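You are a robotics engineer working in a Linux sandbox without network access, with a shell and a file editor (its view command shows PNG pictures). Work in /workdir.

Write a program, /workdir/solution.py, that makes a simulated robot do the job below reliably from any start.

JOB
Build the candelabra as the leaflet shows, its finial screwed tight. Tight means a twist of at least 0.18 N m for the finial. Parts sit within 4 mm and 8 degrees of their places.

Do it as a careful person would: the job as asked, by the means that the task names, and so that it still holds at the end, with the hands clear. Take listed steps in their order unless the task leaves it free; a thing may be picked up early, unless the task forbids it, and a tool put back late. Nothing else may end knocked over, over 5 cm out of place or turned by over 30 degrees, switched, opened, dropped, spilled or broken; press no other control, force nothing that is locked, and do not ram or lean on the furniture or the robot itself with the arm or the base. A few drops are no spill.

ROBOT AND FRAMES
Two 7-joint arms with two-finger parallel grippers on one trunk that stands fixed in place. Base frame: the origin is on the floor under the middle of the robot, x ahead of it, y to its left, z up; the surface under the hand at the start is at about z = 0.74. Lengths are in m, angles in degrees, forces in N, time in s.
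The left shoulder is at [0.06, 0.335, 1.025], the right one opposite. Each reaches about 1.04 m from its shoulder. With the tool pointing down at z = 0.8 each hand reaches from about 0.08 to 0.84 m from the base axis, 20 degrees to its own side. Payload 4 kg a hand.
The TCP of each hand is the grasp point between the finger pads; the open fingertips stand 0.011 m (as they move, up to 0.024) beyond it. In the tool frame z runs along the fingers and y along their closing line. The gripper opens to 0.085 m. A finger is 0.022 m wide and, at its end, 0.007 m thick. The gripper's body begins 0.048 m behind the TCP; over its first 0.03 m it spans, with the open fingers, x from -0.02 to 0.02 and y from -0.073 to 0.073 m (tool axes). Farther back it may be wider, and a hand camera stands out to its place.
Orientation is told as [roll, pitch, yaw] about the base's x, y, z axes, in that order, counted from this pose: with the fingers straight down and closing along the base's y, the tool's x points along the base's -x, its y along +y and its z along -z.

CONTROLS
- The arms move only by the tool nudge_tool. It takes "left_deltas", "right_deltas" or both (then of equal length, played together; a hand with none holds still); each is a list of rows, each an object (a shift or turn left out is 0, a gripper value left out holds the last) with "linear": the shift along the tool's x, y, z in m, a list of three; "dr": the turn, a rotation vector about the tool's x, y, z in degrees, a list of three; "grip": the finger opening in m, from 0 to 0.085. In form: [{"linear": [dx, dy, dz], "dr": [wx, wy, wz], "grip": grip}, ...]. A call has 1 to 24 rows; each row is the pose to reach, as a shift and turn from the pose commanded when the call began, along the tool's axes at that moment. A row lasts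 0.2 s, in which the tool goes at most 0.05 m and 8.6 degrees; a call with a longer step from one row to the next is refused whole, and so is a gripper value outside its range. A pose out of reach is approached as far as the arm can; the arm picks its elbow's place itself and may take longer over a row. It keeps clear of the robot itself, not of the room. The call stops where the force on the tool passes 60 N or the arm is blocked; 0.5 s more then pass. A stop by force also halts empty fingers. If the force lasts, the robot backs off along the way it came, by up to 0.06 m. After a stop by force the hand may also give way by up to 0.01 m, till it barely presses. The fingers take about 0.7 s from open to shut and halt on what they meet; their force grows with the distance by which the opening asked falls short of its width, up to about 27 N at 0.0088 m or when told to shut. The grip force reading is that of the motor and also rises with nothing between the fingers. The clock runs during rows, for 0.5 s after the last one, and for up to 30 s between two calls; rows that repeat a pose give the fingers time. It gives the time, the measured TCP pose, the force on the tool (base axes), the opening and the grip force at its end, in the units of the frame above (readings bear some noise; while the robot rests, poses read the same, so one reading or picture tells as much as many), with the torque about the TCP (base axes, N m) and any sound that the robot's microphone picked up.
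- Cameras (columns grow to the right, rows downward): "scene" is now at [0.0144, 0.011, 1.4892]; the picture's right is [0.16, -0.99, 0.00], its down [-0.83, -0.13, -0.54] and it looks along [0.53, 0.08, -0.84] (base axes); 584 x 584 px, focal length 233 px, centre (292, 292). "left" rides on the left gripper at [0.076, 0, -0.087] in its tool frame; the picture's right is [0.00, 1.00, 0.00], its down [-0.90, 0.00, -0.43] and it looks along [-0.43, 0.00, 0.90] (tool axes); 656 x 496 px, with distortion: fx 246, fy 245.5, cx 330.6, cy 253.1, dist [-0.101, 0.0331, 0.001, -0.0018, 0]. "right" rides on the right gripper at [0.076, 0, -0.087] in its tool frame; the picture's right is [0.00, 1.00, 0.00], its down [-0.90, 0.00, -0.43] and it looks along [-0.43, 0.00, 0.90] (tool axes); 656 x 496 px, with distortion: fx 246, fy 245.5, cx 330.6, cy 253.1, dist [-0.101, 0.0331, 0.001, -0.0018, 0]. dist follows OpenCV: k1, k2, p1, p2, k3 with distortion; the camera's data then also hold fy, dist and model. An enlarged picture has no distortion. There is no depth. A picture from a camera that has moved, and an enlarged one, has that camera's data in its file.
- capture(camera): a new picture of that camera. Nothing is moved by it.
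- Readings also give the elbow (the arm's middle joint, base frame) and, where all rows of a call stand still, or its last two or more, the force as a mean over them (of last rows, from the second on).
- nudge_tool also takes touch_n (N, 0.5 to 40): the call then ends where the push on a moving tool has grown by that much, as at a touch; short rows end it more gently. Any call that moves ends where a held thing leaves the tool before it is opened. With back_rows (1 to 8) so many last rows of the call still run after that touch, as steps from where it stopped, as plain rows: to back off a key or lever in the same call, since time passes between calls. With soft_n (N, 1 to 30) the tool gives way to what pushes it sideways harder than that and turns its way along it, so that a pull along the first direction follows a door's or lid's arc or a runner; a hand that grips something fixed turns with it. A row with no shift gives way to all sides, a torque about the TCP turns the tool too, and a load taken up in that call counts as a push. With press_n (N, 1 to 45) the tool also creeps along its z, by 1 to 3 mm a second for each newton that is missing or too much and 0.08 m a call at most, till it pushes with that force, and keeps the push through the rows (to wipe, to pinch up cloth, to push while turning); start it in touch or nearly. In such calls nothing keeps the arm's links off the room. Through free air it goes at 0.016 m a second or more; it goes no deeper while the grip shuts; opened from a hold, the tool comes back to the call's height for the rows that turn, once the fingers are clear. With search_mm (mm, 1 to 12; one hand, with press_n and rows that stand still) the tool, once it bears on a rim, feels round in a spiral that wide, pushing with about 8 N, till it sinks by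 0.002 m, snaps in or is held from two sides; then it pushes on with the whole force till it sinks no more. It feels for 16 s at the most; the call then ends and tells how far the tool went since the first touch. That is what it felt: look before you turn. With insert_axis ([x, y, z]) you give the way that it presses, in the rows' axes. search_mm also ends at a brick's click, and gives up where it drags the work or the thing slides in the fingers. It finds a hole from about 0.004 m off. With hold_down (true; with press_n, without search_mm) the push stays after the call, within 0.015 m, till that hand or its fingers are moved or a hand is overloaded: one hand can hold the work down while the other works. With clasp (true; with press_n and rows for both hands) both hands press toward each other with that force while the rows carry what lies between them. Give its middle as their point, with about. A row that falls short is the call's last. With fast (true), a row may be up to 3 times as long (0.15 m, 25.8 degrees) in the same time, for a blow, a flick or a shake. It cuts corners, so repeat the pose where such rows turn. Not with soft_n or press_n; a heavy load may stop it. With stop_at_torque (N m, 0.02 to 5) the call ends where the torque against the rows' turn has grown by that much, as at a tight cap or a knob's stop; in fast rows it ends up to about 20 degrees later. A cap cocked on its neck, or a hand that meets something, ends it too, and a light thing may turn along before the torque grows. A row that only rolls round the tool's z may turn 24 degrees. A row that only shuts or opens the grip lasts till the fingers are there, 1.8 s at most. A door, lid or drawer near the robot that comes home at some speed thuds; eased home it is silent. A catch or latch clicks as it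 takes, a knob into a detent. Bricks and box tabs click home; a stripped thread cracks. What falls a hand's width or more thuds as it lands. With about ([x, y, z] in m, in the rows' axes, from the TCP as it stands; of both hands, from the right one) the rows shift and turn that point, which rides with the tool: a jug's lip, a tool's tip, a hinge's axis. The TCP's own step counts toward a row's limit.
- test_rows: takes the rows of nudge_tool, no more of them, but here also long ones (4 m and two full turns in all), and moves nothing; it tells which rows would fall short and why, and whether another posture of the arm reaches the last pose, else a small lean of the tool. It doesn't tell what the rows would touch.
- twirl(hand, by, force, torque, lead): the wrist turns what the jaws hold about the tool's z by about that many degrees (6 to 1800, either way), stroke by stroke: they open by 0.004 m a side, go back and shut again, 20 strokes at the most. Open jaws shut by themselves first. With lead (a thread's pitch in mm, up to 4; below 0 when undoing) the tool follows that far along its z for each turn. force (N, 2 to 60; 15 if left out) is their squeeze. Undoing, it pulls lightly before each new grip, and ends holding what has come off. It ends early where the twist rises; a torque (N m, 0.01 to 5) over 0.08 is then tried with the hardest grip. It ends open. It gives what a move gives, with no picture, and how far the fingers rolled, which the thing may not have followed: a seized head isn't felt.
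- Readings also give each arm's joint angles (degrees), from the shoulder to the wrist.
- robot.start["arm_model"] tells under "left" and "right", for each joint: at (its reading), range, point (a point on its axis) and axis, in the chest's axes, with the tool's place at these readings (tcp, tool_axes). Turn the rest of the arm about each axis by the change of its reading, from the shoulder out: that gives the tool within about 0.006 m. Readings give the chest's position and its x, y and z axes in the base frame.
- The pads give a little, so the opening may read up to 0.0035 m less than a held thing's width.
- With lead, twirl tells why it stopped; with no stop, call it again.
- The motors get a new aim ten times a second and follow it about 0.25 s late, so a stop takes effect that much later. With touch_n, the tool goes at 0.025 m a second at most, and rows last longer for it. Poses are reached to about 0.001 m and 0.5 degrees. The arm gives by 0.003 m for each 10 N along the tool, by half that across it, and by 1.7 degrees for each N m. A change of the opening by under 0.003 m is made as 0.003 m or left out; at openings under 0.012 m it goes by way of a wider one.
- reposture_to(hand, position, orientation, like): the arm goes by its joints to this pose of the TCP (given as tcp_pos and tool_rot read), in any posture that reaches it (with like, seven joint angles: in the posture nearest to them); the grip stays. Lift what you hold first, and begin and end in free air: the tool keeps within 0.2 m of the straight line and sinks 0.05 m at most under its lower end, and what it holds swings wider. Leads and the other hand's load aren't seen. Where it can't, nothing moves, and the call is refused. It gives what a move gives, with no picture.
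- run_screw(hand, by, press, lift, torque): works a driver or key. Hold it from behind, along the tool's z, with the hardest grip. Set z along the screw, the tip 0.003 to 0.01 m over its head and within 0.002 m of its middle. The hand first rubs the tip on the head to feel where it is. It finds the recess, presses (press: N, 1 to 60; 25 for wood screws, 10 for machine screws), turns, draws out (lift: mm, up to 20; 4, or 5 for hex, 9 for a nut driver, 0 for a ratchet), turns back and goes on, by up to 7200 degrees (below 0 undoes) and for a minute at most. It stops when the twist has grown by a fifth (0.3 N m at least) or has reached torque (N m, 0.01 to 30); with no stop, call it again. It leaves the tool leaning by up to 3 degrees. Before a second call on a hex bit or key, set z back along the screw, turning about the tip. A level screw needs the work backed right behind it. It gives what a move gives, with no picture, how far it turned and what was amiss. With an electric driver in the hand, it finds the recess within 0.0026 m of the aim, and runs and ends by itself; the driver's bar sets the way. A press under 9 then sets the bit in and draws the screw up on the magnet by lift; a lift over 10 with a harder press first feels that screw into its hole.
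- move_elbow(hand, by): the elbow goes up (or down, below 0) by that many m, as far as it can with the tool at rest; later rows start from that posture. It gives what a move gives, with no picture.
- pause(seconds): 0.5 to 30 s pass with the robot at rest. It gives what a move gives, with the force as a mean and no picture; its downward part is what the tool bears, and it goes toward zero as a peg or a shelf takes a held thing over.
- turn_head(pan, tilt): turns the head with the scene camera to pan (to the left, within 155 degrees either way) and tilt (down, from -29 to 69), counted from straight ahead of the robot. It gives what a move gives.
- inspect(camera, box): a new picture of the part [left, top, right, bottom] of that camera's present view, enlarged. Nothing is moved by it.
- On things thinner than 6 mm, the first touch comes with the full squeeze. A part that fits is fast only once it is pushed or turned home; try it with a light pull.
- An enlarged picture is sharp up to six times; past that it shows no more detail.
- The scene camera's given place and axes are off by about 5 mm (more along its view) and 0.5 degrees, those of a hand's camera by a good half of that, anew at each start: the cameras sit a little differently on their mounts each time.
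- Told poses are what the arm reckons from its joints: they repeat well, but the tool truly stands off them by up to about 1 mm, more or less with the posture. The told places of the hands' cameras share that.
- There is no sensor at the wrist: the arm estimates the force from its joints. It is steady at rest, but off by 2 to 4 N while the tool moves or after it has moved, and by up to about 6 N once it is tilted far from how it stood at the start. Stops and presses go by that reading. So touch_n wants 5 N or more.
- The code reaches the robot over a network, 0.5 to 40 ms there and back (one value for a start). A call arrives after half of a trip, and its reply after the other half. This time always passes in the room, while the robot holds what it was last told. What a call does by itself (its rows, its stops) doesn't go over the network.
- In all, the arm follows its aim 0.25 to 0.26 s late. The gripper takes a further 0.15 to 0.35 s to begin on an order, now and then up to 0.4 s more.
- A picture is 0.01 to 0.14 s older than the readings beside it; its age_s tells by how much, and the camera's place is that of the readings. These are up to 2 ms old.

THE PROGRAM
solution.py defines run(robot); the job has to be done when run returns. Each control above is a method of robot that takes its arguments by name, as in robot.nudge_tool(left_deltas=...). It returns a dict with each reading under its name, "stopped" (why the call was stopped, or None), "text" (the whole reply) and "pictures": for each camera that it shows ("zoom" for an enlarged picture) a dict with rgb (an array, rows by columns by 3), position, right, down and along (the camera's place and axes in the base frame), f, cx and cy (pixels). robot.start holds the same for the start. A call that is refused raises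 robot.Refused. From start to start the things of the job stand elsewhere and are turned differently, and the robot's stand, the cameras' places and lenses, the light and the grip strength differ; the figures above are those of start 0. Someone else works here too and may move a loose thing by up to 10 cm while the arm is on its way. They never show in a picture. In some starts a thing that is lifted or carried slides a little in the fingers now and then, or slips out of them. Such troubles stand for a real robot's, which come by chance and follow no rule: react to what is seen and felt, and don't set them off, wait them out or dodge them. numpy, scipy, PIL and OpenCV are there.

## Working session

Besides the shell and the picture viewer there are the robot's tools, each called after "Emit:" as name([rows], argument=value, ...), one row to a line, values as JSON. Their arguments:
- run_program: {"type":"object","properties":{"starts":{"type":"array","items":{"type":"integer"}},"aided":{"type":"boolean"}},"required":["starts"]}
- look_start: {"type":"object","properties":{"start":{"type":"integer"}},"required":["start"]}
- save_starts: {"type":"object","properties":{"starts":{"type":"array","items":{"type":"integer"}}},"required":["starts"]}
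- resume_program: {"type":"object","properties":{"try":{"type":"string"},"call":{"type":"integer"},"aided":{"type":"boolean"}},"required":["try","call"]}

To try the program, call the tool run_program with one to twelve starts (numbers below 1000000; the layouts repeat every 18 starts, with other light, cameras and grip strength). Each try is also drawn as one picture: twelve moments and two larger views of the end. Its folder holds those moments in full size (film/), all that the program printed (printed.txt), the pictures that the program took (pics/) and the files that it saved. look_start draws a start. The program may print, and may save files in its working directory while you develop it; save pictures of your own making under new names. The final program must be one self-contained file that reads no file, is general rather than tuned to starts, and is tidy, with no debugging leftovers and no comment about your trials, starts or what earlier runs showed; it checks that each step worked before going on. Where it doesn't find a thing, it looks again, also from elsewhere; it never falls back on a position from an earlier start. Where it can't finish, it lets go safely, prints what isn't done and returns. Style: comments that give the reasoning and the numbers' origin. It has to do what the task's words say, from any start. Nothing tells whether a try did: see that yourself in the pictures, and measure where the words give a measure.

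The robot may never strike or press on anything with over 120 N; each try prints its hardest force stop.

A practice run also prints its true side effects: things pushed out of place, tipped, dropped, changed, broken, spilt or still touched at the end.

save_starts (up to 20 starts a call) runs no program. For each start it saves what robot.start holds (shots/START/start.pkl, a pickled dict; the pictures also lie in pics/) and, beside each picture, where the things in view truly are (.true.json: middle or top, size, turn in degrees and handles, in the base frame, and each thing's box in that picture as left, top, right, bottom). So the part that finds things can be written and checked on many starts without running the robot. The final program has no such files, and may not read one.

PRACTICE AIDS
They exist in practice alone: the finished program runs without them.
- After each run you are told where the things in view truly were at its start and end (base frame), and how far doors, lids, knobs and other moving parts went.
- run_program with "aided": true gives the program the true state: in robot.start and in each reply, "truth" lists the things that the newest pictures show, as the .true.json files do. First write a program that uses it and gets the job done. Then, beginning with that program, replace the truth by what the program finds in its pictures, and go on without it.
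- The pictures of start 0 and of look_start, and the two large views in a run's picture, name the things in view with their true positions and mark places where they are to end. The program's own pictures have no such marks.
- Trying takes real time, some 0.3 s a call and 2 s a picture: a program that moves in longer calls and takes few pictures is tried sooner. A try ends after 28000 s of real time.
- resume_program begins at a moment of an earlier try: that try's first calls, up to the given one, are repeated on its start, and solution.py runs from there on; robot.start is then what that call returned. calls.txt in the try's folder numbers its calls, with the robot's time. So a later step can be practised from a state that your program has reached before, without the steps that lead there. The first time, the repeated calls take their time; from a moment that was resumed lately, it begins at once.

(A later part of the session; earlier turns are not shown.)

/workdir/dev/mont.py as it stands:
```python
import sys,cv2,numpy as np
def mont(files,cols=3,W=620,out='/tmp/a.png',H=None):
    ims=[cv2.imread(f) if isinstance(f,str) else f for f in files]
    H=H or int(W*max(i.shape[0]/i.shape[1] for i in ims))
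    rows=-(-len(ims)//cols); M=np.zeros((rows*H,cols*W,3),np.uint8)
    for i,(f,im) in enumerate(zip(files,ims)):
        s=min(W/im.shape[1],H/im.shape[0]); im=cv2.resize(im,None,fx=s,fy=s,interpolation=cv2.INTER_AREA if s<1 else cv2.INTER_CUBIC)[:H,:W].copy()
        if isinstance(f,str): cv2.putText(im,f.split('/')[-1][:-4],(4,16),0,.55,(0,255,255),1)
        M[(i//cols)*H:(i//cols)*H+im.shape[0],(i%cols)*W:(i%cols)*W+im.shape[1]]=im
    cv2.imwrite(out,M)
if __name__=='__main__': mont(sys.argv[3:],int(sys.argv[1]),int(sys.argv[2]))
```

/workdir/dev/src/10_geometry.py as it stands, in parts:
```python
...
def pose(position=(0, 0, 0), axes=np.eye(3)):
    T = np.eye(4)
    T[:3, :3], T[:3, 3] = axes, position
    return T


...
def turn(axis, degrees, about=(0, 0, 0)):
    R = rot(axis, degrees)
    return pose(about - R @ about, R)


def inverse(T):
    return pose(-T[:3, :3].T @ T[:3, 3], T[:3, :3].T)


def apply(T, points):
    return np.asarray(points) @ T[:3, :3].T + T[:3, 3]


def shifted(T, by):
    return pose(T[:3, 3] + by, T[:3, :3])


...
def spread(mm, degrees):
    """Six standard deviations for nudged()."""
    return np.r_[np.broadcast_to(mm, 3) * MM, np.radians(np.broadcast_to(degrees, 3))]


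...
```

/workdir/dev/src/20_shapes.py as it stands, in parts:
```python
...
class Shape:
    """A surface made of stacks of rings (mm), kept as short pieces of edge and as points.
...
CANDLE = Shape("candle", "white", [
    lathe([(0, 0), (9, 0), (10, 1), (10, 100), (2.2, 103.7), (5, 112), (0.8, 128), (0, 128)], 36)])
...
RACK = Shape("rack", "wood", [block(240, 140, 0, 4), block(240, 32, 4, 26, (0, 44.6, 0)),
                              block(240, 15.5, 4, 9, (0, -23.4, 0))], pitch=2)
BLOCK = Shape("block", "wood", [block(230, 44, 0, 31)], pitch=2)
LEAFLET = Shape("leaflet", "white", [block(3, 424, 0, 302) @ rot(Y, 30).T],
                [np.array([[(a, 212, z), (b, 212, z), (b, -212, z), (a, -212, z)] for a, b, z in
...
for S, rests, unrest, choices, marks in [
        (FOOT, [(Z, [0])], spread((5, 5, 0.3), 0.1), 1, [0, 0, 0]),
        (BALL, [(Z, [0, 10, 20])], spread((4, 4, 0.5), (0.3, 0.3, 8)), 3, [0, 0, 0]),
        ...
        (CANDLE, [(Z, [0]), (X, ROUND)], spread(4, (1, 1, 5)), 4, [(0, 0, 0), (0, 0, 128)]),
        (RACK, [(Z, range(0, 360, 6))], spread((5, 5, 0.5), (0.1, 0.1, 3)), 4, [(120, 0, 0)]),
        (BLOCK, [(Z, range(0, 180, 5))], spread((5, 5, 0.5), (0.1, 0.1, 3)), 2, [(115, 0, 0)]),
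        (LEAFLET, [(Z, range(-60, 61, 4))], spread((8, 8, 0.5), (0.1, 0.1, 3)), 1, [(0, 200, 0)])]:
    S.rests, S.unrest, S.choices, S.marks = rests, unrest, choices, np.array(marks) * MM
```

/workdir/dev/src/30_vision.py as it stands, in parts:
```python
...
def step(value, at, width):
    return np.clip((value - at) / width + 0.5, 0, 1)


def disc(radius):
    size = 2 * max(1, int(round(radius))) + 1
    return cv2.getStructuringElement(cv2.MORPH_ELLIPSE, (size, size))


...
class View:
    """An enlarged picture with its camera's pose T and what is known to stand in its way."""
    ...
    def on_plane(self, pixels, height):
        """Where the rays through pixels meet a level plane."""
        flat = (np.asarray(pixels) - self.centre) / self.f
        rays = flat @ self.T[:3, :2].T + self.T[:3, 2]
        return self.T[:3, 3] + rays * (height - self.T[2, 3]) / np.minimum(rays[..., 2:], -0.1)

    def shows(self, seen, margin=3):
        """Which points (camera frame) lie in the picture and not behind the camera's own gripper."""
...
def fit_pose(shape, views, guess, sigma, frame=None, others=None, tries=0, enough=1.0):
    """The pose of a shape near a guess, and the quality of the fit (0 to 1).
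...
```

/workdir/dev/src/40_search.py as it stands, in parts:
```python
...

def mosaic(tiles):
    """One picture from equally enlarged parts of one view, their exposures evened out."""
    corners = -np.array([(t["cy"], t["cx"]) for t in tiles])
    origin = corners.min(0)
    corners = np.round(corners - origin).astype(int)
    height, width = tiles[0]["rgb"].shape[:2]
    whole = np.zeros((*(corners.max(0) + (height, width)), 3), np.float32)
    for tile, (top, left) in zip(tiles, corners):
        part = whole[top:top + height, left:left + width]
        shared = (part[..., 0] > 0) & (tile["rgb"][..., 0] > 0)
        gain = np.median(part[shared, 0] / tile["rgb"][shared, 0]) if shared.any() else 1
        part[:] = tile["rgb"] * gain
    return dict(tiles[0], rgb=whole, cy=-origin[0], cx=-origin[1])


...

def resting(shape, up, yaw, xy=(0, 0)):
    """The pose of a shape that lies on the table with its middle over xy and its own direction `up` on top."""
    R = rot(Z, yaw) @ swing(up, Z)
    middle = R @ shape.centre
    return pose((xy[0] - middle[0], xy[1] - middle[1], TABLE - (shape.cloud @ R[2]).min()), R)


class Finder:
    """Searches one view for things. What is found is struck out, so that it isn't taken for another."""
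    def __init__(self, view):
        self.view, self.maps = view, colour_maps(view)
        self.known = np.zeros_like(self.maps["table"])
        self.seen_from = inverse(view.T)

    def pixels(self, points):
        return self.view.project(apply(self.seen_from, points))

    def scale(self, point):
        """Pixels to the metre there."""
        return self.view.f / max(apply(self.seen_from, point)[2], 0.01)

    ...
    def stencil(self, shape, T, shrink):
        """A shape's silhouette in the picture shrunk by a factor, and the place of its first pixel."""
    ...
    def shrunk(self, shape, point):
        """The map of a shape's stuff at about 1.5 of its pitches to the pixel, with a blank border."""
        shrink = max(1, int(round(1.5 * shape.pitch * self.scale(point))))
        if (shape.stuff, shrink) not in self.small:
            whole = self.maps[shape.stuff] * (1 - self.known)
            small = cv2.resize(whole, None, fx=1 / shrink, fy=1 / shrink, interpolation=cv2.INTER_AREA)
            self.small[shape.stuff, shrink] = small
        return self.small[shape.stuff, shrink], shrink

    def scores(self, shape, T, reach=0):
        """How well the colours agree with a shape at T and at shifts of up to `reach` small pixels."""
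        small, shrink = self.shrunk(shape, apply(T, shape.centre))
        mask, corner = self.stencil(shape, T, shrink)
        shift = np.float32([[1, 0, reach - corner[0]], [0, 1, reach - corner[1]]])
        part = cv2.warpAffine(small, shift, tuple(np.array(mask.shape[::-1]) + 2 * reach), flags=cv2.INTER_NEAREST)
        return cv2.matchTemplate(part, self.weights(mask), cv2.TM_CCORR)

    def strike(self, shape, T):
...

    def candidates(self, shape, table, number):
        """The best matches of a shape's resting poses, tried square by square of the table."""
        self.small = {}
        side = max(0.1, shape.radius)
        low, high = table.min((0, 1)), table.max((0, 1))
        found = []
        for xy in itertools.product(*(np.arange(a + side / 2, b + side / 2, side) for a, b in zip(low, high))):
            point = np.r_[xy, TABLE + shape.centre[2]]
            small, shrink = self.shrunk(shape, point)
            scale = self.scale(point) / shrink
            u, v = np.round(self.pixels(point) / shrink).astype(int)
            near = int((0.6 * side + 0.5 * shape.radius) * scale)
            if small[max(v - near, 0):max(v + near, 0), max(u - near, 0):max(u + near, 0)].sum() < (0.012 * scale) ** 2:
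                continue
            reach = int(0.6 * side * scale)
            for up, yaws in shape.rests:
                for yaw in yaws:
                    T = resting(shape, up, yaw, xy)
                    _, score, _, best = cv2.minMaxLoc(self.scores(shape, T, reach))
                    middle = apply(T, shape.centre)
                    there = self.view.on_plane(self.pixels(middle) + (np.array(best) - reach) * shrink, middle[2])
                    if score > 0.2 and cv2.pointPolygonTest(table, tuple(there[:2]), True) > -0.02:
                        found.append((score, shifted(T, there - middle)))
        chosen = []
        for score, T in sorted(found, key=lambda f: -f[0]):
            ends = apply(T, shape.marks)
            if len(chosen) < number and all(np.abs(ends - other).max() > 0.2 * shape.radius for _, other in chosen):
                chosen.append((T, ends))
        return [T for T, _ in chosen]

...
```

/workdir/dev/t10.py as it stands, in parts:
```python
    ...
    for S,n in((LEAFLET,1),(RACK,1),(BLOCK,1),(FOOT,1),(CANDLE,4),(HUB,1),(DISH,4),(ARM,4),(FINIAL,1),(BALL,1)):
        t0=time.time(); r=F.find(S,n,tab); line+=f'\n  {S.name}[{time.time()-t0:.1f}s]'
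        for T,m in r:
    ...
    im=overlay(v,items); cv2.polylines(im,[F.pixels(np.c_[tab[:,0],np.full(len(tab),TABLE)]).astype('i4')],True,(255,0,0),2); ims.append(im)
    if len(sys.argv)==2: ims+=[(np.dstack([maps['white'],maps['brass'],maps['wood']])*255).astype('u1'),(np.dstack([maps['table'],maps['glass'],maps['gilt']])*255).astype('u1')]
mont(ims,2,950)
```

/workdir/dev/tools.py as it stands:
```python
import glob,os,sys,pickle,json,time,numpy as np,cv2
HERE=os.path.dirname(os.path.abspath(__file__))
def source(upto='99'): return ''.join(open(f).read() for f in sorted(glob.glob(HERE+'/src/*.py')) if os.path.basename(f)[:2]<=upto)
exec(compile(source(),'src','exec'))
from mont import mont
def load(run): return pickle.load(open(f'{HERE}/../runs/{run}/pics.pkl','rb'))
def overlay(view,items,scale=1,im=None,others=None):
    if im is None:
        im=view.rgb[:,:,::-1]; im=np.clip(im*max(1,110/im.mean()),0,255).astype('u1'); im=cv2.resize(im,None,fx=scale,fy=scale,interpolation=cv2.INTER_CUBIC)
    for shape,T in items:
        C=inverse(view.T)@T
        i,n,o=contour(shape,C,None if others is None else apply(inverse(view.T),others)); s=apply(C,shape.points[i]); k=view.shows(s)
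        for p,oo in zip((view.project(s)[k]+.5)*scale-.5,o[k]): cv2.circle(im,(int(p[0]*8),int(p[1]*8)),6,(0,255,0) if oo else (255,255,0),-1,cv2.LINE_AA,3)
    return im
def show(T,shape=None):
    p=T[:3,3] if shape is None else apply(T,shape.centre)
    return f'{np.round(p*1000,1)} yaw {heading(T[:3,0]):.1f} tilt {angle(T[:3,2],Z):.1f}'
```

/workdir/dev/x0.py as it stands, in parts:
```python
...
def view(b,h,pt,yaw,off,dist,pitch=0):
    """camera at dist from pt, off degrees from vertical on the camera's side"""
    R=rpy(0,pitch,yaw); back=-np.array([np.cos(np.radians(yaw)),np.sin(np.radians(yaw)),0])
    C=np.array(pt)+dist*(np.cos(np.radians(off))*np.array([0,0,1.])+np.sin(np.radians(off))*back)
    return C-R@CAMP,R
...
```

View /tmp/a.png

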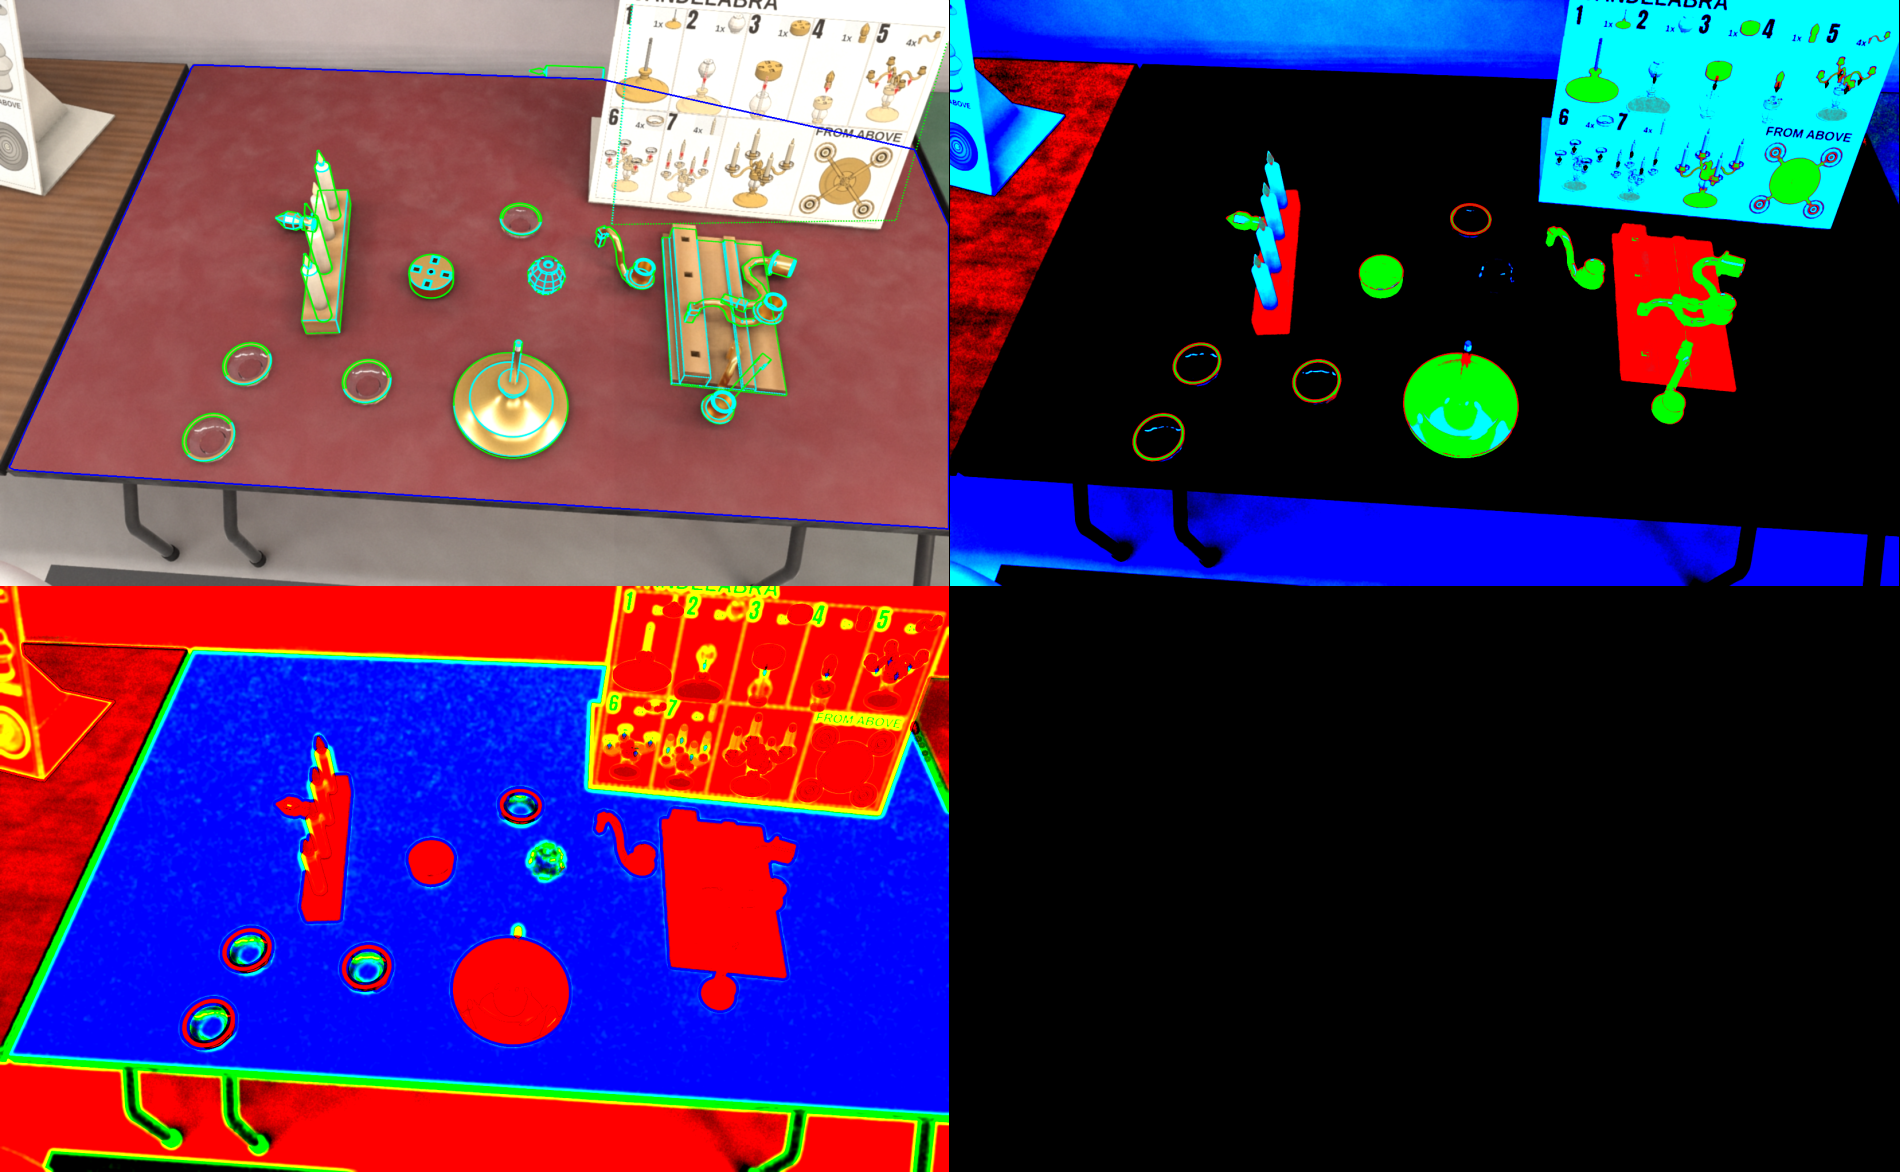

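```bash
cd /workdir/dev; python3 - <<'E'
s=open('src/40_search.py').read()
a=s.index('    def candidates(')
s=s[:a]+'''    def slide(self, shape, T, metres):
        """Shift a pose over the table to where the colours agree best; returns (score, pose)."""
        middle = apply(T, shape.centre)
        shrink = self.shrunk(shape, middle)[1]
        reach = int(np.ceil(metres * self.scale(middle) / shrink))
        _, score, _, best = cv2.minMaxLoc(self.scores(shape, T, reach))
        there = self.view.on_plane(self.pixels(middle) + (np.array(best) - reach) * shrink, middle[2])
        return score, shifted(T, there - middle)

    def candidates(self, shape, table, number):
        """The best matches of a shape's resting poses, tried square by square of the table."""
        side = max(0.1, shape.radius)
        low, high = table.min((0, 1)), table.max((0, 1))
        found = []
        for xy in itertools.product(*(np.arange(a + side / 2, b + side / 2, side) for a, b in zip(low, high))):
            point = np.r_[xy, TABLE + shape.centre[2]]
            if not self.view.shows(apply(self.seen_from, point), -0.5 * side * self.scale(point)):
                continue
            small, shrink = self.shrunk(shape, point)
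            u, v = np.round(self.pixels(point) / shrink).astype(int)
            near = int((0.6 * side + 0.5 * shape.radius) * self.scale(point) / shrink)
            area = self.stencil(shape, resting(shape, Z, 0, xy), shrink)[0].sum()
            if small[max(v - near, 0):max(v + near, 0), max(u - near, 0):max(u + near, 0)].sum() > 0.2 * area:
                found += [self.slide(shape, resting(shape, up, yaw, xy), 0.6 * side)
                          for up, yaws in shape.rests for yaw in yaws]
        chosen = []
        for score, T in sorted(found, key=lambda f: -f[0]):
            marks = apply(T, shape.marks)
            if (score > 0.15 and len(chosen) < number
                    and all(cv2.pointPolygonTest(table, tuple(m[:2]), True) > -0.01 for m in marks)
                    and all(np.abs(marks - other).max() > 0.2 * shape.radius for _, other in chosen)):
                chosen.append((T, marks))
        return [T for T, _ in chosen]

    def refine(self, shape, T):
        """Fit a rough pose, first by colour in the perspective of its own place, then by edges."""
        for degrees in (6, 3):
            turned = [turn(Z, d, apply(T, shape.centre)) @ T for d in (0, -degrees, degrees)]
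            T = max((self.slide(shape, t, 0.2 * shape.radius) for t in turned), key=lambda f: f[0])[1]
        return fit_pose(shape, [self.view], T, shape.unrest)

    def merit(self, shape, T, quality):
        return quality * float(self.scores(shape, T, 1).max())

    def find(self, shape, count, table):
        """Up to `count` things of a shape as (pose, merit). Clear ones are struck out before dim ones are sought."""
        found = []
        for least in (0.3, 0.2, 0.08):
            if len(found) == count:
                break
            fits = [self.refine(shape, T) for T in self.candidates(shape, table, 4 + shape.choices * (count - len(found)))]
            while fits and len(found) < count:
                merits = [self.merit(shape, *f) for f in fits]
                best = int(np.argmax(merits))
                if merits[best] < least:
                    break
                found.append((fits.pop(best)[0], merits[best]))
                self.strike(shape, found[-1][0])
        return found
'''
s=s.replace("flags=cv2.INTER_NEAREST)","flags=cv2.INTER_NEAREST,\n                              borderMode=cv2.BORDER_REPLICATE)").replace("        self.seen_from = inverse(view.T)\n","        self.seen_from = inverse(view.T)\n        self.small = {}\n")
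s=s.replace("to the pixel, with a blank border.","to the pixel, and the factor it is shrunk by.")
open('src/40_search.py','w').write(s)
s=open('src/20_shapes.py').read()
s=s.replace('(0, -23.4, 0))], pitch=2)','(0, -23.4, 0))], pitch=3)').replace('31)], pitch=2)','31)], pitch=2.5)').replace('range(0, 360, 6)','range(0, 360, 12)').replace('range(0, 180, 5)','range(0, 180, 10)').replace('range(-60, 61, 4)','range(-60, 61, 10)').replace('Shape("leaflet", "white"','Shape("leaflet", "gilt"').replace('[(0, 200, 0)]','[(0, 100, 0), (0, -100, 0)]').replace('0.1), 1, [0, 0, 0]','0.1), 1, [(0, 0, 0)]').replace(', [0, 0, 0])',', [(0, 0, 0)])').replace('[(115, 0, 0)]','[(100, 0, 0)]').replace('[(120, 0, 0)]','[(100, 0, 0)]')
open('src/20_shapes.py','w').write(s)
s=open('t10.py').read()
s=s.replace("t0=time.time(); r=F.find(S,n,tab);","""t0=time.time(); r=[]
        if S is CANDLE:
            B=[T for s_,T in items if s_ is BLOCK][0]
            for p in sorted(apply(B,np.array([(x,0,6) for x in(-87,-29,29,87)])*MM),key=lambda p:np.linalg.norm(p-v.T[:3,3])):
                T,q=fit_pose(S,[v],pose(p),spread(2,.5)); m=F.merit(S,T,q)
                if m>.05: r.append((T,m)); F.strike(S,T)
        r+=F.find(S,n-len(r),tab);""").replace("if len(sys.argv)==2","if 0").replace("mont(ims,2,950)","mont(ims,3,660)")
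open('t10.py','w').write(s)
E
(python3 t10.py 1 2 4 5 6 7 > /tmp/o1 2>&1; cp /tmp/a.png /tmp/b.png) & sleep 2; python3 t10.py 8 9 11 13 14 16 >/tmp/o2 2>&1; wait; cat /tmp/o1 /tmp/o2
```

```text
1: leaflet[0.4s] 0.59 rack[1.3s] 0.64 block[0.3s] 0.42 foot[0.4s] 0.52(2mm) candle[0.1s] 0.47(4mm) 0.42(4mm) 0.41(3mm) 0.41(3mm) hub[0.4s] 0.54(3mm) dish[0.3s] 0.77(1mm) 0.74(4mm) 0.73(5mm) 0.35(5mm) arm[4.2s] 0.61(3mm,t76/76) 0.58(8mm,t2/3) 0.56(4mm,t2/3) 0.54(10mm,t2/3) finial[0.4s] 0.59(1mm) ball[0.8s] 0.21(757mm)
2: leaflet[0.4s] 0.35 rack[1.6s] 0.45 block[0.5s] 0.41 foot[0.5s] 0.52(11mm) candle[0.1s] 0.41(11mm) 0.42(11mm) 0.41(11mm) 0.40(11mm) hub[0.5s] 0.52(15mm) dish[0.3s] 0.74(16mm) 0.71(15mm) 0.68(12mm) 0.62(15mm) arm[3.7s] 0.56(14mm,t2/3) 0.54(12mm,t4/4) 0.48(13mm,t1/1) 0.47(14mm,t1/1) finial[0.3s] 0.56(14mm) ball[0.8s] 0.29(12mm)
4: leaflet[0.6s] 0.46 rack[1.5s] 0.71 block[0.6s] 0.46 foot[0.5s] 0.33(16mm) candle[0.1s] 0.46(15mm) 0.41(15mm) 0.34(15mm) 0.37(16mm) hub[0.5s] 0.44(16mm) dish[0.3s] 0.77(15mm) 0.75(17mm) 0.73(19mm) 0.70(18mm) arm[5.4s] 0.57(15mm,t2/3) 0.53(17mm,t3/3) 0.51(14mm,t89/90) 0.45(15mm,t89/90) finial[0.5s] 0.44(19mm) ball[0.4s] 0.30(14mm)
5: leaflet[0.5s] 0.52 rack[1.3s] 0.61 block[0.5s] 0.44 foot[0.5s] 0.52(4mm) candle[0.1s] 0.36(9mm) 0.35(9mm) 0.34(9mm) 0.36(9mm) hub[0.5s] 0.53(6mm) dish[0.2s] 0.66(8mm) 0.59(8mm) 0.58(9mm) 0.56(6mm) arm[4.6s] 0.55(5mm,t2/3) 0.51(8mm,t2/3) 0.51(8mm,t2/3) 0.50(6mm,t90/90) finial[0.4s] 0.50(6mm) ball[0.6s] 0.22(11mm)
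6: leaflet[0.5s] 0.39 rack[1.4s] 0.61 block[0.5s] 0.55 foot[0.5s] 0.37(5mm) candle[0.1s] 0.47(6mm) 0.46(6mm) 0.46(7mm) 0.46(8mm) hub[0.5s] 0.35(8mm) dish[0.3s] 0.71(9mm) 0.68(5mm) 0.68(7mm) 0.66(7mm) arm[10.6s] 0.50(11mm,t0/1) 0.50(7mm,t2/3) 0.48(11mm,t3/3) 0.16(8mm,t5/23) finial[0.6s] 0.50(10mm) ball[0.8s] 0.29(9mm)
7: leaflet[0.5s] 0.47 rack[1.4s] 0.55 block[0.5s] 0.46 foot[0.5s] 0.52(12mm) candle[0.1s] 0.47(8mm) 0.49(8mm) 0.47(8mm) 0.45(9mm) hub[0.5s] 0.42(10mm) dish[0.3s] 0.79(14mm) 0.76(12mm) 0.75(11mm) 0.75(10mm) arm[4.4s] 0.56(15mm,t3/3) 0.54(11mm,t3/3) 0.53(8mm,t3/3) 0.49(11mm,t3/3) finial[0.5s] 0.57(13mm) ball[0.4s] 0.32(10mm)
8: leaflet[0.6s] 0.45 rack[1.5s] 0.62 block[0.6s] 0.47 foot[0.5s] 0.43(9mm) candle[0.1s] 0.46(6mm) 0.43(6mm) 0.40(7mm) 0.45(7mm) hub[0.5s] 0.43(9mm) dish[0.3s] 0.76(9mm) 0.75(7mm) 0.71(7mm) 0.68(7mm) arm[5.0s] 0.58(14mm,t2/3) 0.58(14mm,t1/2) 0.52(12mm,t4/3) 0.46(10mm,t2/3) finial[0.6s] 0.51(7mm) ball[0.4s] 0.30(7mm)
9: leaflet[0.6s] 0.54 rack[1.7s] 0.51 block[0.6s] 0.47 foot[0.6s] 0.47(6mm) candle[0.1s] 0.42(5mm) 0.42(5mm) 0.47(6mm) 0.45(6mm) hub[0.5s] 0.54(4mm) dish[0.3s] 0.75(8mm) 0.73(7mm) 0.72(8mm) 0.66(8mm) arm[5.3s] 0.56(4mm,t2/2) 0.53(4mm,t3/3) 0.51(5mm,t2/3) 0.48(5mm,t89/89) finial[0.5s] 0.51(10mm) ball[0.8s] 0.27(5mm)
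11: leaflet[0.5s] 0.39 rack[1.5s] 0.57 block[0.5s] 0.52 foot[1.0s] 0.24(12mm) candle[0.1s] 0.42(13mm) 0.40(14mm) 0.44(14mm) 0.44(15mm) hub[0.5s] 0.31(13mm) dish[0.3s] 0.70(11mm) 0.68(16mm) 0.68(15mm) 0.65(13mm) arm[4.9s] 0.53(12mm,t3/2) 0.53(12mm,t2/3) 0.51(10mm,t1/3) 0.33(16mm,t4/7) finial[0.5s] 0.43(15mm) ball[1.2s] 0.19(11mm)
13: leaflet[0.6s] 0.44 rack[1.6s] 0.52 block[0.6s] 0.41 foot[0.5s] 0.60(5mm) candle[0.1s] 0.43(4mm) 0.31(4mm) 0.29(4mm) 0.30(4mm) hub[0.5s] 0.46(6mm) dish[0.2s] 0.75(4mm) 0.72(8mm) 0.69(4mm) 0.68(4mm) arm[4.5s] 0.46(7mm,t5/7) 0.45(8mm,t3/3) 0.40(15mm,t1/1) 0.31(13mm,t82/78) finial[0.9s] 0.28(5mm) ball[0.7s] 0.20(7mm)
Traceback (most recent call last):
  File "/workdir/dev/t10.py", line 11, in <module>
    B=[T for s_,T in items if s_ is BLOCK][0]
      ~~~~~~~~~~~~~~~~~~~~~~~~~~~~~~~~~~~~^^^
IndexError: list index out of range
```

```bash
cd /workdir/dev; cat > t11.py <<'E'
from tools import *
ims=[]
for s in (14,1):
    P=load(f'006_start{s}'); v=View(mosaic([P[f's{k}'] for k in range(6)]),np.eye(4)); F=Finder(v); maps=F.maps
    ims+=[overlay(v,[]),(np.dstack([maps['white'],maps['brass'],maps['wood']])*255).astype('u1'),(np.dstack([maps['table'],maps['glass'],maps['gilt']])*255).astype('u1')]
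mont(ims,3,660)
E
python3 t11.py
```

```text
(no output)
```

View /tmp/a.png

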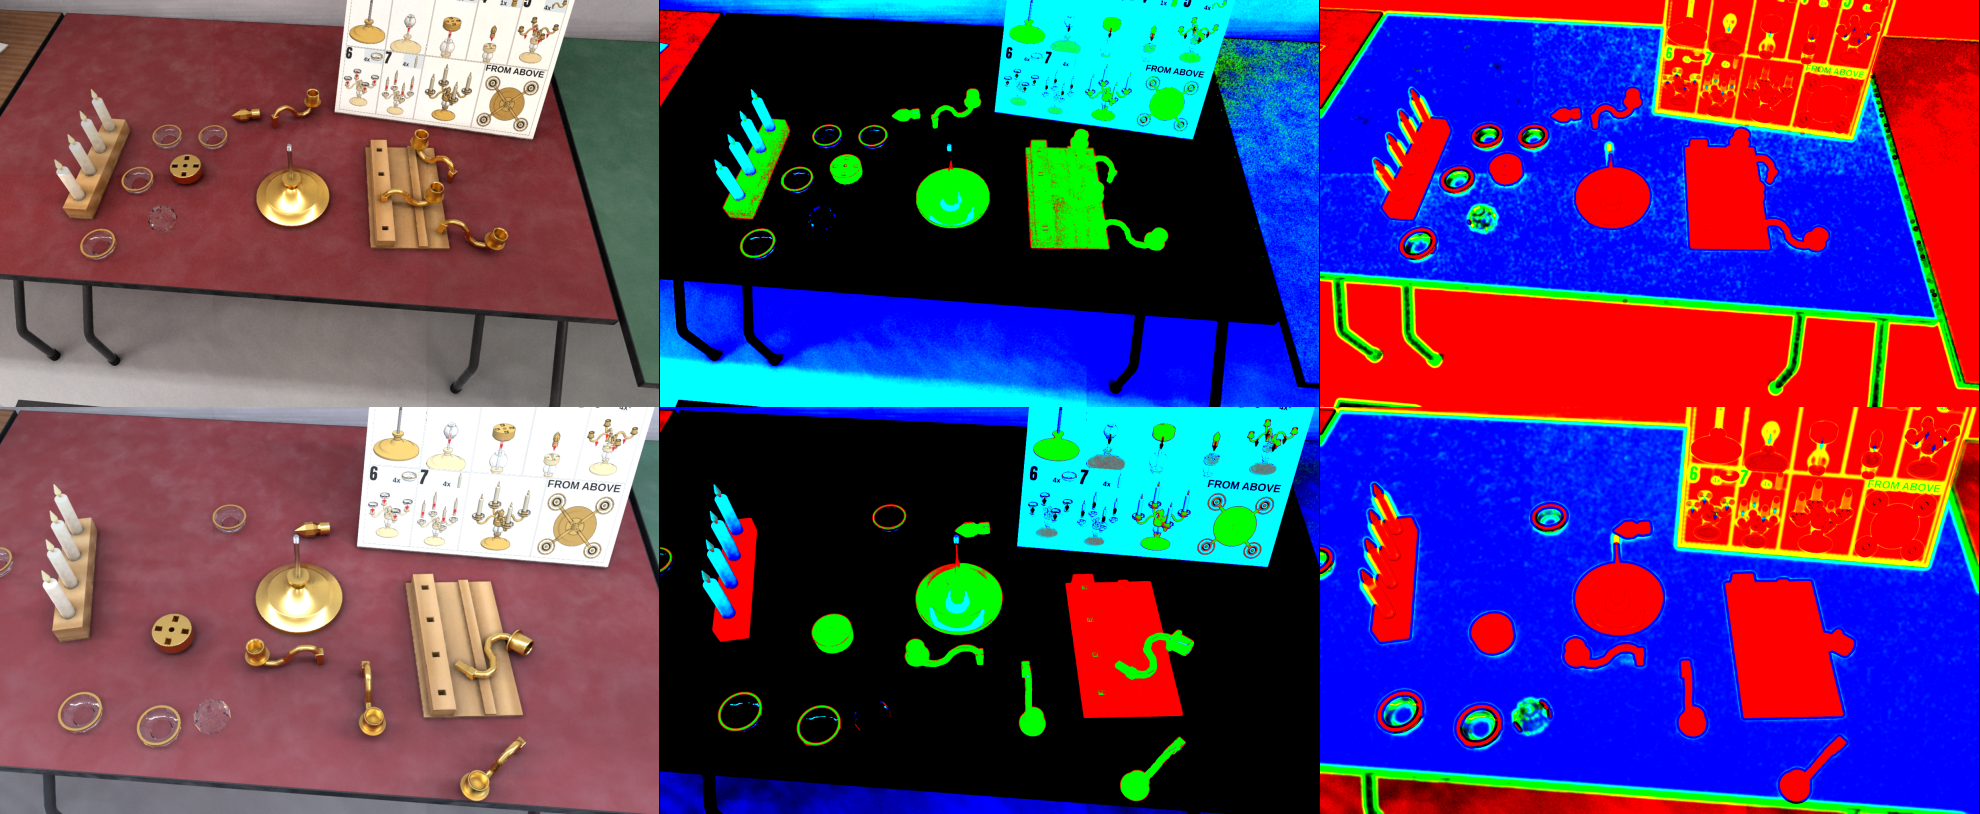

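```bash
cd /workdir/dev; cat > t9.py <<'E'
from tools import *
for s in (1,2,4,5,6,7,8,9,11,13,14,16):
  P=load(f'006_start{s}'); line=f'{s:2d} '
  for names in (['s3','s4','s5','s2'],['left_over'],['right_over']):
    rgb=np.vstack([cv2.GaussianBlur(P[k]['rgb'].astype('f4'),(0,0),1.5) for k in names])+14
    r,g,b=np.log(rgb).transpose(2,0,1); y=g-b; p=g-r; t=(p<-.3)&(abs(y)<.2); y0,p0=np.median(y[t]),np.median(p[t]); y-=y0; p-=p0
    w=(y>.27)&(y<.45)&(p>.15)&(p<.4); br=(y>.45)&(y<.65)&(p>.28)&(p<.42); wh=(p>.4)&(p<.6)&(y<.2)&(g>np.median(g[t])+.5)
    line+=f'| t {y0:.2f} {p0:.2f} g{np.exp(np.median(g[t]))-14:.0f} wood {np.median(y[w]):.2f} {np.median((y+p)[w]):.2f} br {np.median((y+p)[br]):.2f} wh {np.median(p[wh]):.2f} '
  print(line)
E
python3 t9.py 2>/dev/null
```

```text
 1 | t -0.10 -0.49 g61 wood 0.35 0.66 br 0.87 wh 0.51 | t -0.07 -0.51 g64 wood 0.34 0.59 br 0.84 wh 0.48 | t -0.10 -0.45 g64 wood 0.33 0.58 br 0.83 wh 0.47 
 2 | t -0.06 -0.55 g67 wood 0.36 0.68 br 0.89 wh 0.53 | t -0.01 -0.59 g80 wood 0.32 0.63 br 0.87 wh 0.51 | t -0.04 -0.55 g71 wood 0.34 0.62 br 0.86 wh 0.51 
 4 | t -0.02 -0.58 g67 wood 0.35 0.67 br 0.88 wh 0.53 | t -0.01 -0.53 g74 wood 0.31 0.60 br 0.84 wh 0.50 | t -0.06 -0.47 g80 wood 0.31 0.59 br 0.83 wh 0.49 
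 5 | t -0.05 -0.52 g70 wood 0.35 0.67 br 0.88 wh 0.53 | t -0.06 -0.52 g70 wood 0.32 0.60 br 0.85 wh 0.46 | t -0.04 -0.53 g75 wood 0.31 0.59 br 0.84 wh 0.47 
 6 | t -0.00 -0.60 g59 wood 0.36 0.66 br 0.88 wh 0.52 | t -0.01 -0.55 g62 wood 0.32 0.60 br 0.86 wh 0.49 | t 0.03 -0.63 g72 wood 0.32 0.60 br 0.84 wh 0.50 
 7 | t -0.02 -0.57 g90 wood 0.35 0.67 br 0.87 wh 0.52 | t 0.01 -0.56 g95 wood 0.30 0.60 br 0.84 wh 0.49 | t -0.00 -0.52 g92 wood 0.30 0.61 br 0.84 wh 0.50 
 8 | t 0.02 -0.62 g49 wood 0.36 0.65 br 0.87 wh 0.52 | t 0.01 -0.54 g54 wood 0.34 0.60 br 0.86 wh 0.49 | t 0.01 -0.57 g57 wood 0.34 0.60 br 0.85 wh 0.49 
 9 | t -0.01 -0.58 g76 wood 0.35 0.67 br 0.88 wh 0.54 | t -0.01 -0.52 g78 wood 0.33 0.60 br 0.85 wh 0.49 | t -0.00 -0.53 g75 wood 0.31 0.60 br 0.85 wh 0.50 
11 | t -0.02 -0.57 g58 wood 0.35 0.66 br 0.86 wh 0.52 | t -0.01 -0.52 g58 wood 0.33 0.59 br 0.84 wh 0.48 | t -0.04 -0.47 g65 wood 0.33 0.59 br 0.84 wh 0.49 
13 | t 0.01 -0.58 g79 wood 0.36 0.67 br 0.89 wh 0.55 | t -0.01 -0.52 g84 wood 0.32 0.62 br 0.85 wh 0.49 | t 0.02 -0.52 g86 wood 0.33 0.61 br 0.84 wh 0.49 
14 | t -0.02 -0.57 g21 wood 0.36 0.67 br 0.88 wh 0.53 | t -0.05 -0.45 g56 wood 0.34 0.60 br 0.85 wh 0.49 | t -0.02 -0.50 g53 wood 0.34 0.60 br 0.85 wh 0.50 
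16 | t -0.03 -0.57 g62 wood 0.36 0.67 br 0.88 wh 0.53 | t -0.02 -0.52 g62 wood 0.33 0.60 br 0.85 wh 0.49 | t -0.02 -0.52 g73 wood 0.33 0.61 br 0.85 wh 0.50 
```

```bash
cd /workdir/dev; python3 - <<'E'
s=open('src/40_search.py').read()
a=s.index('        part = whole[top'); b=s.index('def resting(')
s=s[:a]+'''        part, new = whole[top:top + height, left:left + width], tile["rgb"].astype(np.float32) + BLACK
        shared = (part[..., 0] > 0) & (new[..., 0] < 240)
        part[:] = new * (np.median(part[shared, 0] / new[shared, 0]) if shared.any() else 1)
    return dict(tiles[0], rgb=np.maximum(whole - BLACK, 0), cy=-origin[0], cx=-origin[1])


def colour_maps(view):
    """How much (0 to 1) each pixel looks like each stuff.

    Logarithms of colour ratios, counted from those of the red table, depend neither on the light
    nor on the camera's cast. As (yellow, pale): table (0, 0), wood (0.35, 0.3), white (0.1, 0.5),
    brass (0.52 and more, 0.35), and brass that mirrors the table (0.45, -0.35).
    """
    red, green, blue = np.log(view.rgb + BLACK).transpose(2, 0, 1)
    yellow, pale = green - blue, green - red
    table = (abs(yellow) < 0.2) & (abs(pale + 0.55) < 0.22)
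    if table.mean() < 0.02:
        table = pale <= np.percentile(pale, 2)
    yellow, pale, light = (c - np.median(c[table]) for c in (yellow, pale, green))
    white = step(pale, 0.38, 0.1) * step(-yellow, -0.28, 0.1) * step(light, 0.3, 0.2)
    brass = np.max([step(yellow + pale, 0.77, 0.1) * step(yellow, 0.25, 0.1), step(yellow, 0.48, 0.1),
                    step(yellow - 1.2 * pale, 0.3, 0.15) * step(yellow, 0.16, 0.1)], axis=0)
    wood = step(yellow, 0.23, 0.1) * (1 - brass) * (1 - white)
    solid = np.maximum(step(yellow, 0.19, 0.18), white)
    # Cut glass hardly tints the table behind it, but its facets break it up into specks. So do
    # the edges of all opaque things, which are therefore left out.
    fine = 1.5 * MM * view.f / (view.T[2, 3] - TABLE)
    specks = cv2.GaussianBlur(sum(abs(c - cv2.GaussianBlur(c, (0, 0), fine)) for c in (light, pale)), (0, 0), fine)
    opaque = np.maximum(cv2.morphologyEx(step(pale, 0.35, 0.1), cv2.MORPH_OPEN, disc(2 * fine)),
                        cv2.morphologyEx(step(yellow, 0.2, 0.1), cv2.MORPH_OPEN, disc(fine / 2)))
    glass = step(specks - np.median(specks[table]), 0.02, 0.04) * (1 - cv2.dilate(opaque, disc(3 * fine)))
    maps = dict(brass=np.maximum(brass, white * step(light, 0.7, 0.3)), gilt=solid, white=white, wood=wood,
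                glass=glass, table=(1 - solid) * step(-pale, -0.2, 0.1))
    return {name: m.astype(np.float32) for name, m in maps.items()}


'''+s[b:]
s=s.replace('def mosaic(','BLACK = 14  # sRGB\'s offset of 0.055: with it added, a change of exposure is one factor on all values\n\n\ndef mosaic(')
open('src/40_search.py','w').write(s)
E
(python3 t10.py 1 2 4 5 6 7 > /tmp/o1 2>&1) & sleep 12; python3 t10.py 8 9 11 13 14 16 >/tmp/o2 2>&1; wait; cat /tmp/o1 /tmp/o2 | sed 's/\[[0-9.]*s\]//g; s/mm//g'
```

```text
1: leaflet 0.59 rack 0.64 block 0.43 foot 0.50(2) candle 0.45(4) 0.41(4) 0.41(3) 0.40(3) hub 0.53(3) dish 0.77(1) 0.74(4) 0.73(5) 0.35(5) arm 0.61(3,t76/76) 0.56(8,t2/3) 0.55(4,t2/3) 0.52(10,t2/3) finial 0.57(1) ball 0.21(3)
2: leaflet 0.35 rack 0.45 block 0.41 foot 0.52(11) candle 0.41(11) 0.42(11) 0.40(11) 0.40(11) hub 0.52(15) dish 0.74(16) 0.71(15) 0.69(12) 0.62(15) arm 0.54(15,t2/3) 0.54(12,t4/4) 0.48(13,t1/1) 0.48(14,t1/1) finial 0.55(14) ball 0.29(12)
4: leaflet 0.46 rack 0.71 block 0.46 foot 0.32(16) candle 0.46(15) 0.40(15) 0.34(15) 0.37(16) hub 0.43(16) dish 0.76(15) 0.75(17) 0.73(19) 0.70(18) arm 0.56(15,t2/3) 0.53(17,t3/3) 0.52(14,t89/90) 0.44(15,t89/90) finial 0.43(19) ball 0.31(14)
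5: leaflet 0.52 rack 0.61 block 0.44 foot 0.52(4) candle 0.36(9) 0.34(9) 0.34(9) 0.35(8) hub 0.53(6) dish 0.67(8) 0.60(8) 0.59(9) 0.56(6) arm 0.55(5,t2/3) 0.51(8,t2/3) 0.50(8,t2/3) 0.50(6,t90/90) finial 0.49(6) ball 0.22(11)
6: leaflet 0.17 rack 0.61 block 0.55 foot 0.36(5) candle 0.46(6) 0.44(6) 0.45(7) 0.45(8) hub 0.34(8) dish 0.72(9) 0.69(5) 0.68(7) 0.66(7) arm 0.50(11,t0/1) 0.48(7,t2/3) 0.47(11,t3/3) 0.16(8,t5/23) finial 0.47(10) ball 0.28(9)
7: leaflet 0.47 rack 0.56 block 0.47 foot 0.53(12) candle 0.47(8) 0.49(8) 0.47(8) 0.45(9) hub 0.42(10) dish 0.79(14) 0.76(11) 0.75(12) 0.75(10) arm 0.56(15,t3/3) 0.55(11,t3/3) 0.54(8,t3/3) 0.51(11,t3/3) finial 0.56(13) ball 0.33(10)
8: leaflet 0.52 rack 0.63 block 0.46 foot 0.39(9) candle 0.45(6) 0.42(6) 0.38(7) 0.42(7) hub 0.39(9) dish 0.76(9) 0.74(7) 0.70(7) 0.70(7) arm 0.56(14,t1/2) 0.55(14,t2/3) 0.53(11,t4/3) 0.45(10,t2/3) finial 0.49(7) ball 0.31(7)
9: leaflet 0.54 rack 0.51 block 0.47 foot 0.48(6) candle 0.41(5) 0.42(5) 0.46(6) 0.44(6) hub 0.53(4) dish 0.75(8) 0.72(7) 0.72(8) 0.66(8) arm 0.56(4,t2/2) 0.53(4,t3/3) 0.51(5,t2/3) 0.49(5,t89/89) finial 0.51(10) ball 0.28(5)
11: leaflet 0.39 rack 0.57 block 0.53 foot 0.23(12) candle 0.41(13) 0.39(14) 0.43(14) 0.42(15) hub 0.29(13) dish 0.70(11) 0.68(16) 0.68(15) 0.65(13) arm 0.52(13,t3/2) 0.51(12,t2/3) 0.48(10,t1/3) 0.37(15,t6/7) finial 0.41(15) ball 0.19(11)
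13: leaflet 0.44 rack 0.52 block 0.41 foot 0.61(5) candle 0.42(4) 0.31(4) 0.29(4) 0.30(4) hub 0.46(6) dish 0.75(4) 0.72(8) 0.69(4) 0.68(4) arm 0.46(7,t5/7) 0.46(8,t3/3) 0.40(15,t1/1) 0.31(13,t82/78) finial 0.28(5) ball 0.20(7)
14: leaflet 0.57 rack 0.60 block 0.54 foot 0.48(4) candle 0.47(4) 0.48(4) 0.48(5) 0.45(5) hub 0.42(4) dish 0.77(5) 0.73(5) 0.71(3) 0.68(1) arm 0.54(8,t6/7) 0.50(8,t0/1) 0.49(8,t2/2) 0.47(7,t3/3) finial 0.49(6) ball 0.27(3)
16: leaflet 0.56 rack 0.67 block 0.52 foot 0.54(2) candle 0.42(9) 0.42(9) 0.46(9) 0.44(9) hub 0.43(5) dish 0.78(6) 0.75(9) 0.74(6) 0.73(8) arm 0.50(4,t82/83) 0.48(4,t2/3) 0.48(6,t3/3) 0.43(5,t2/3) finial 0.53(4) ball 0.26(7)
```

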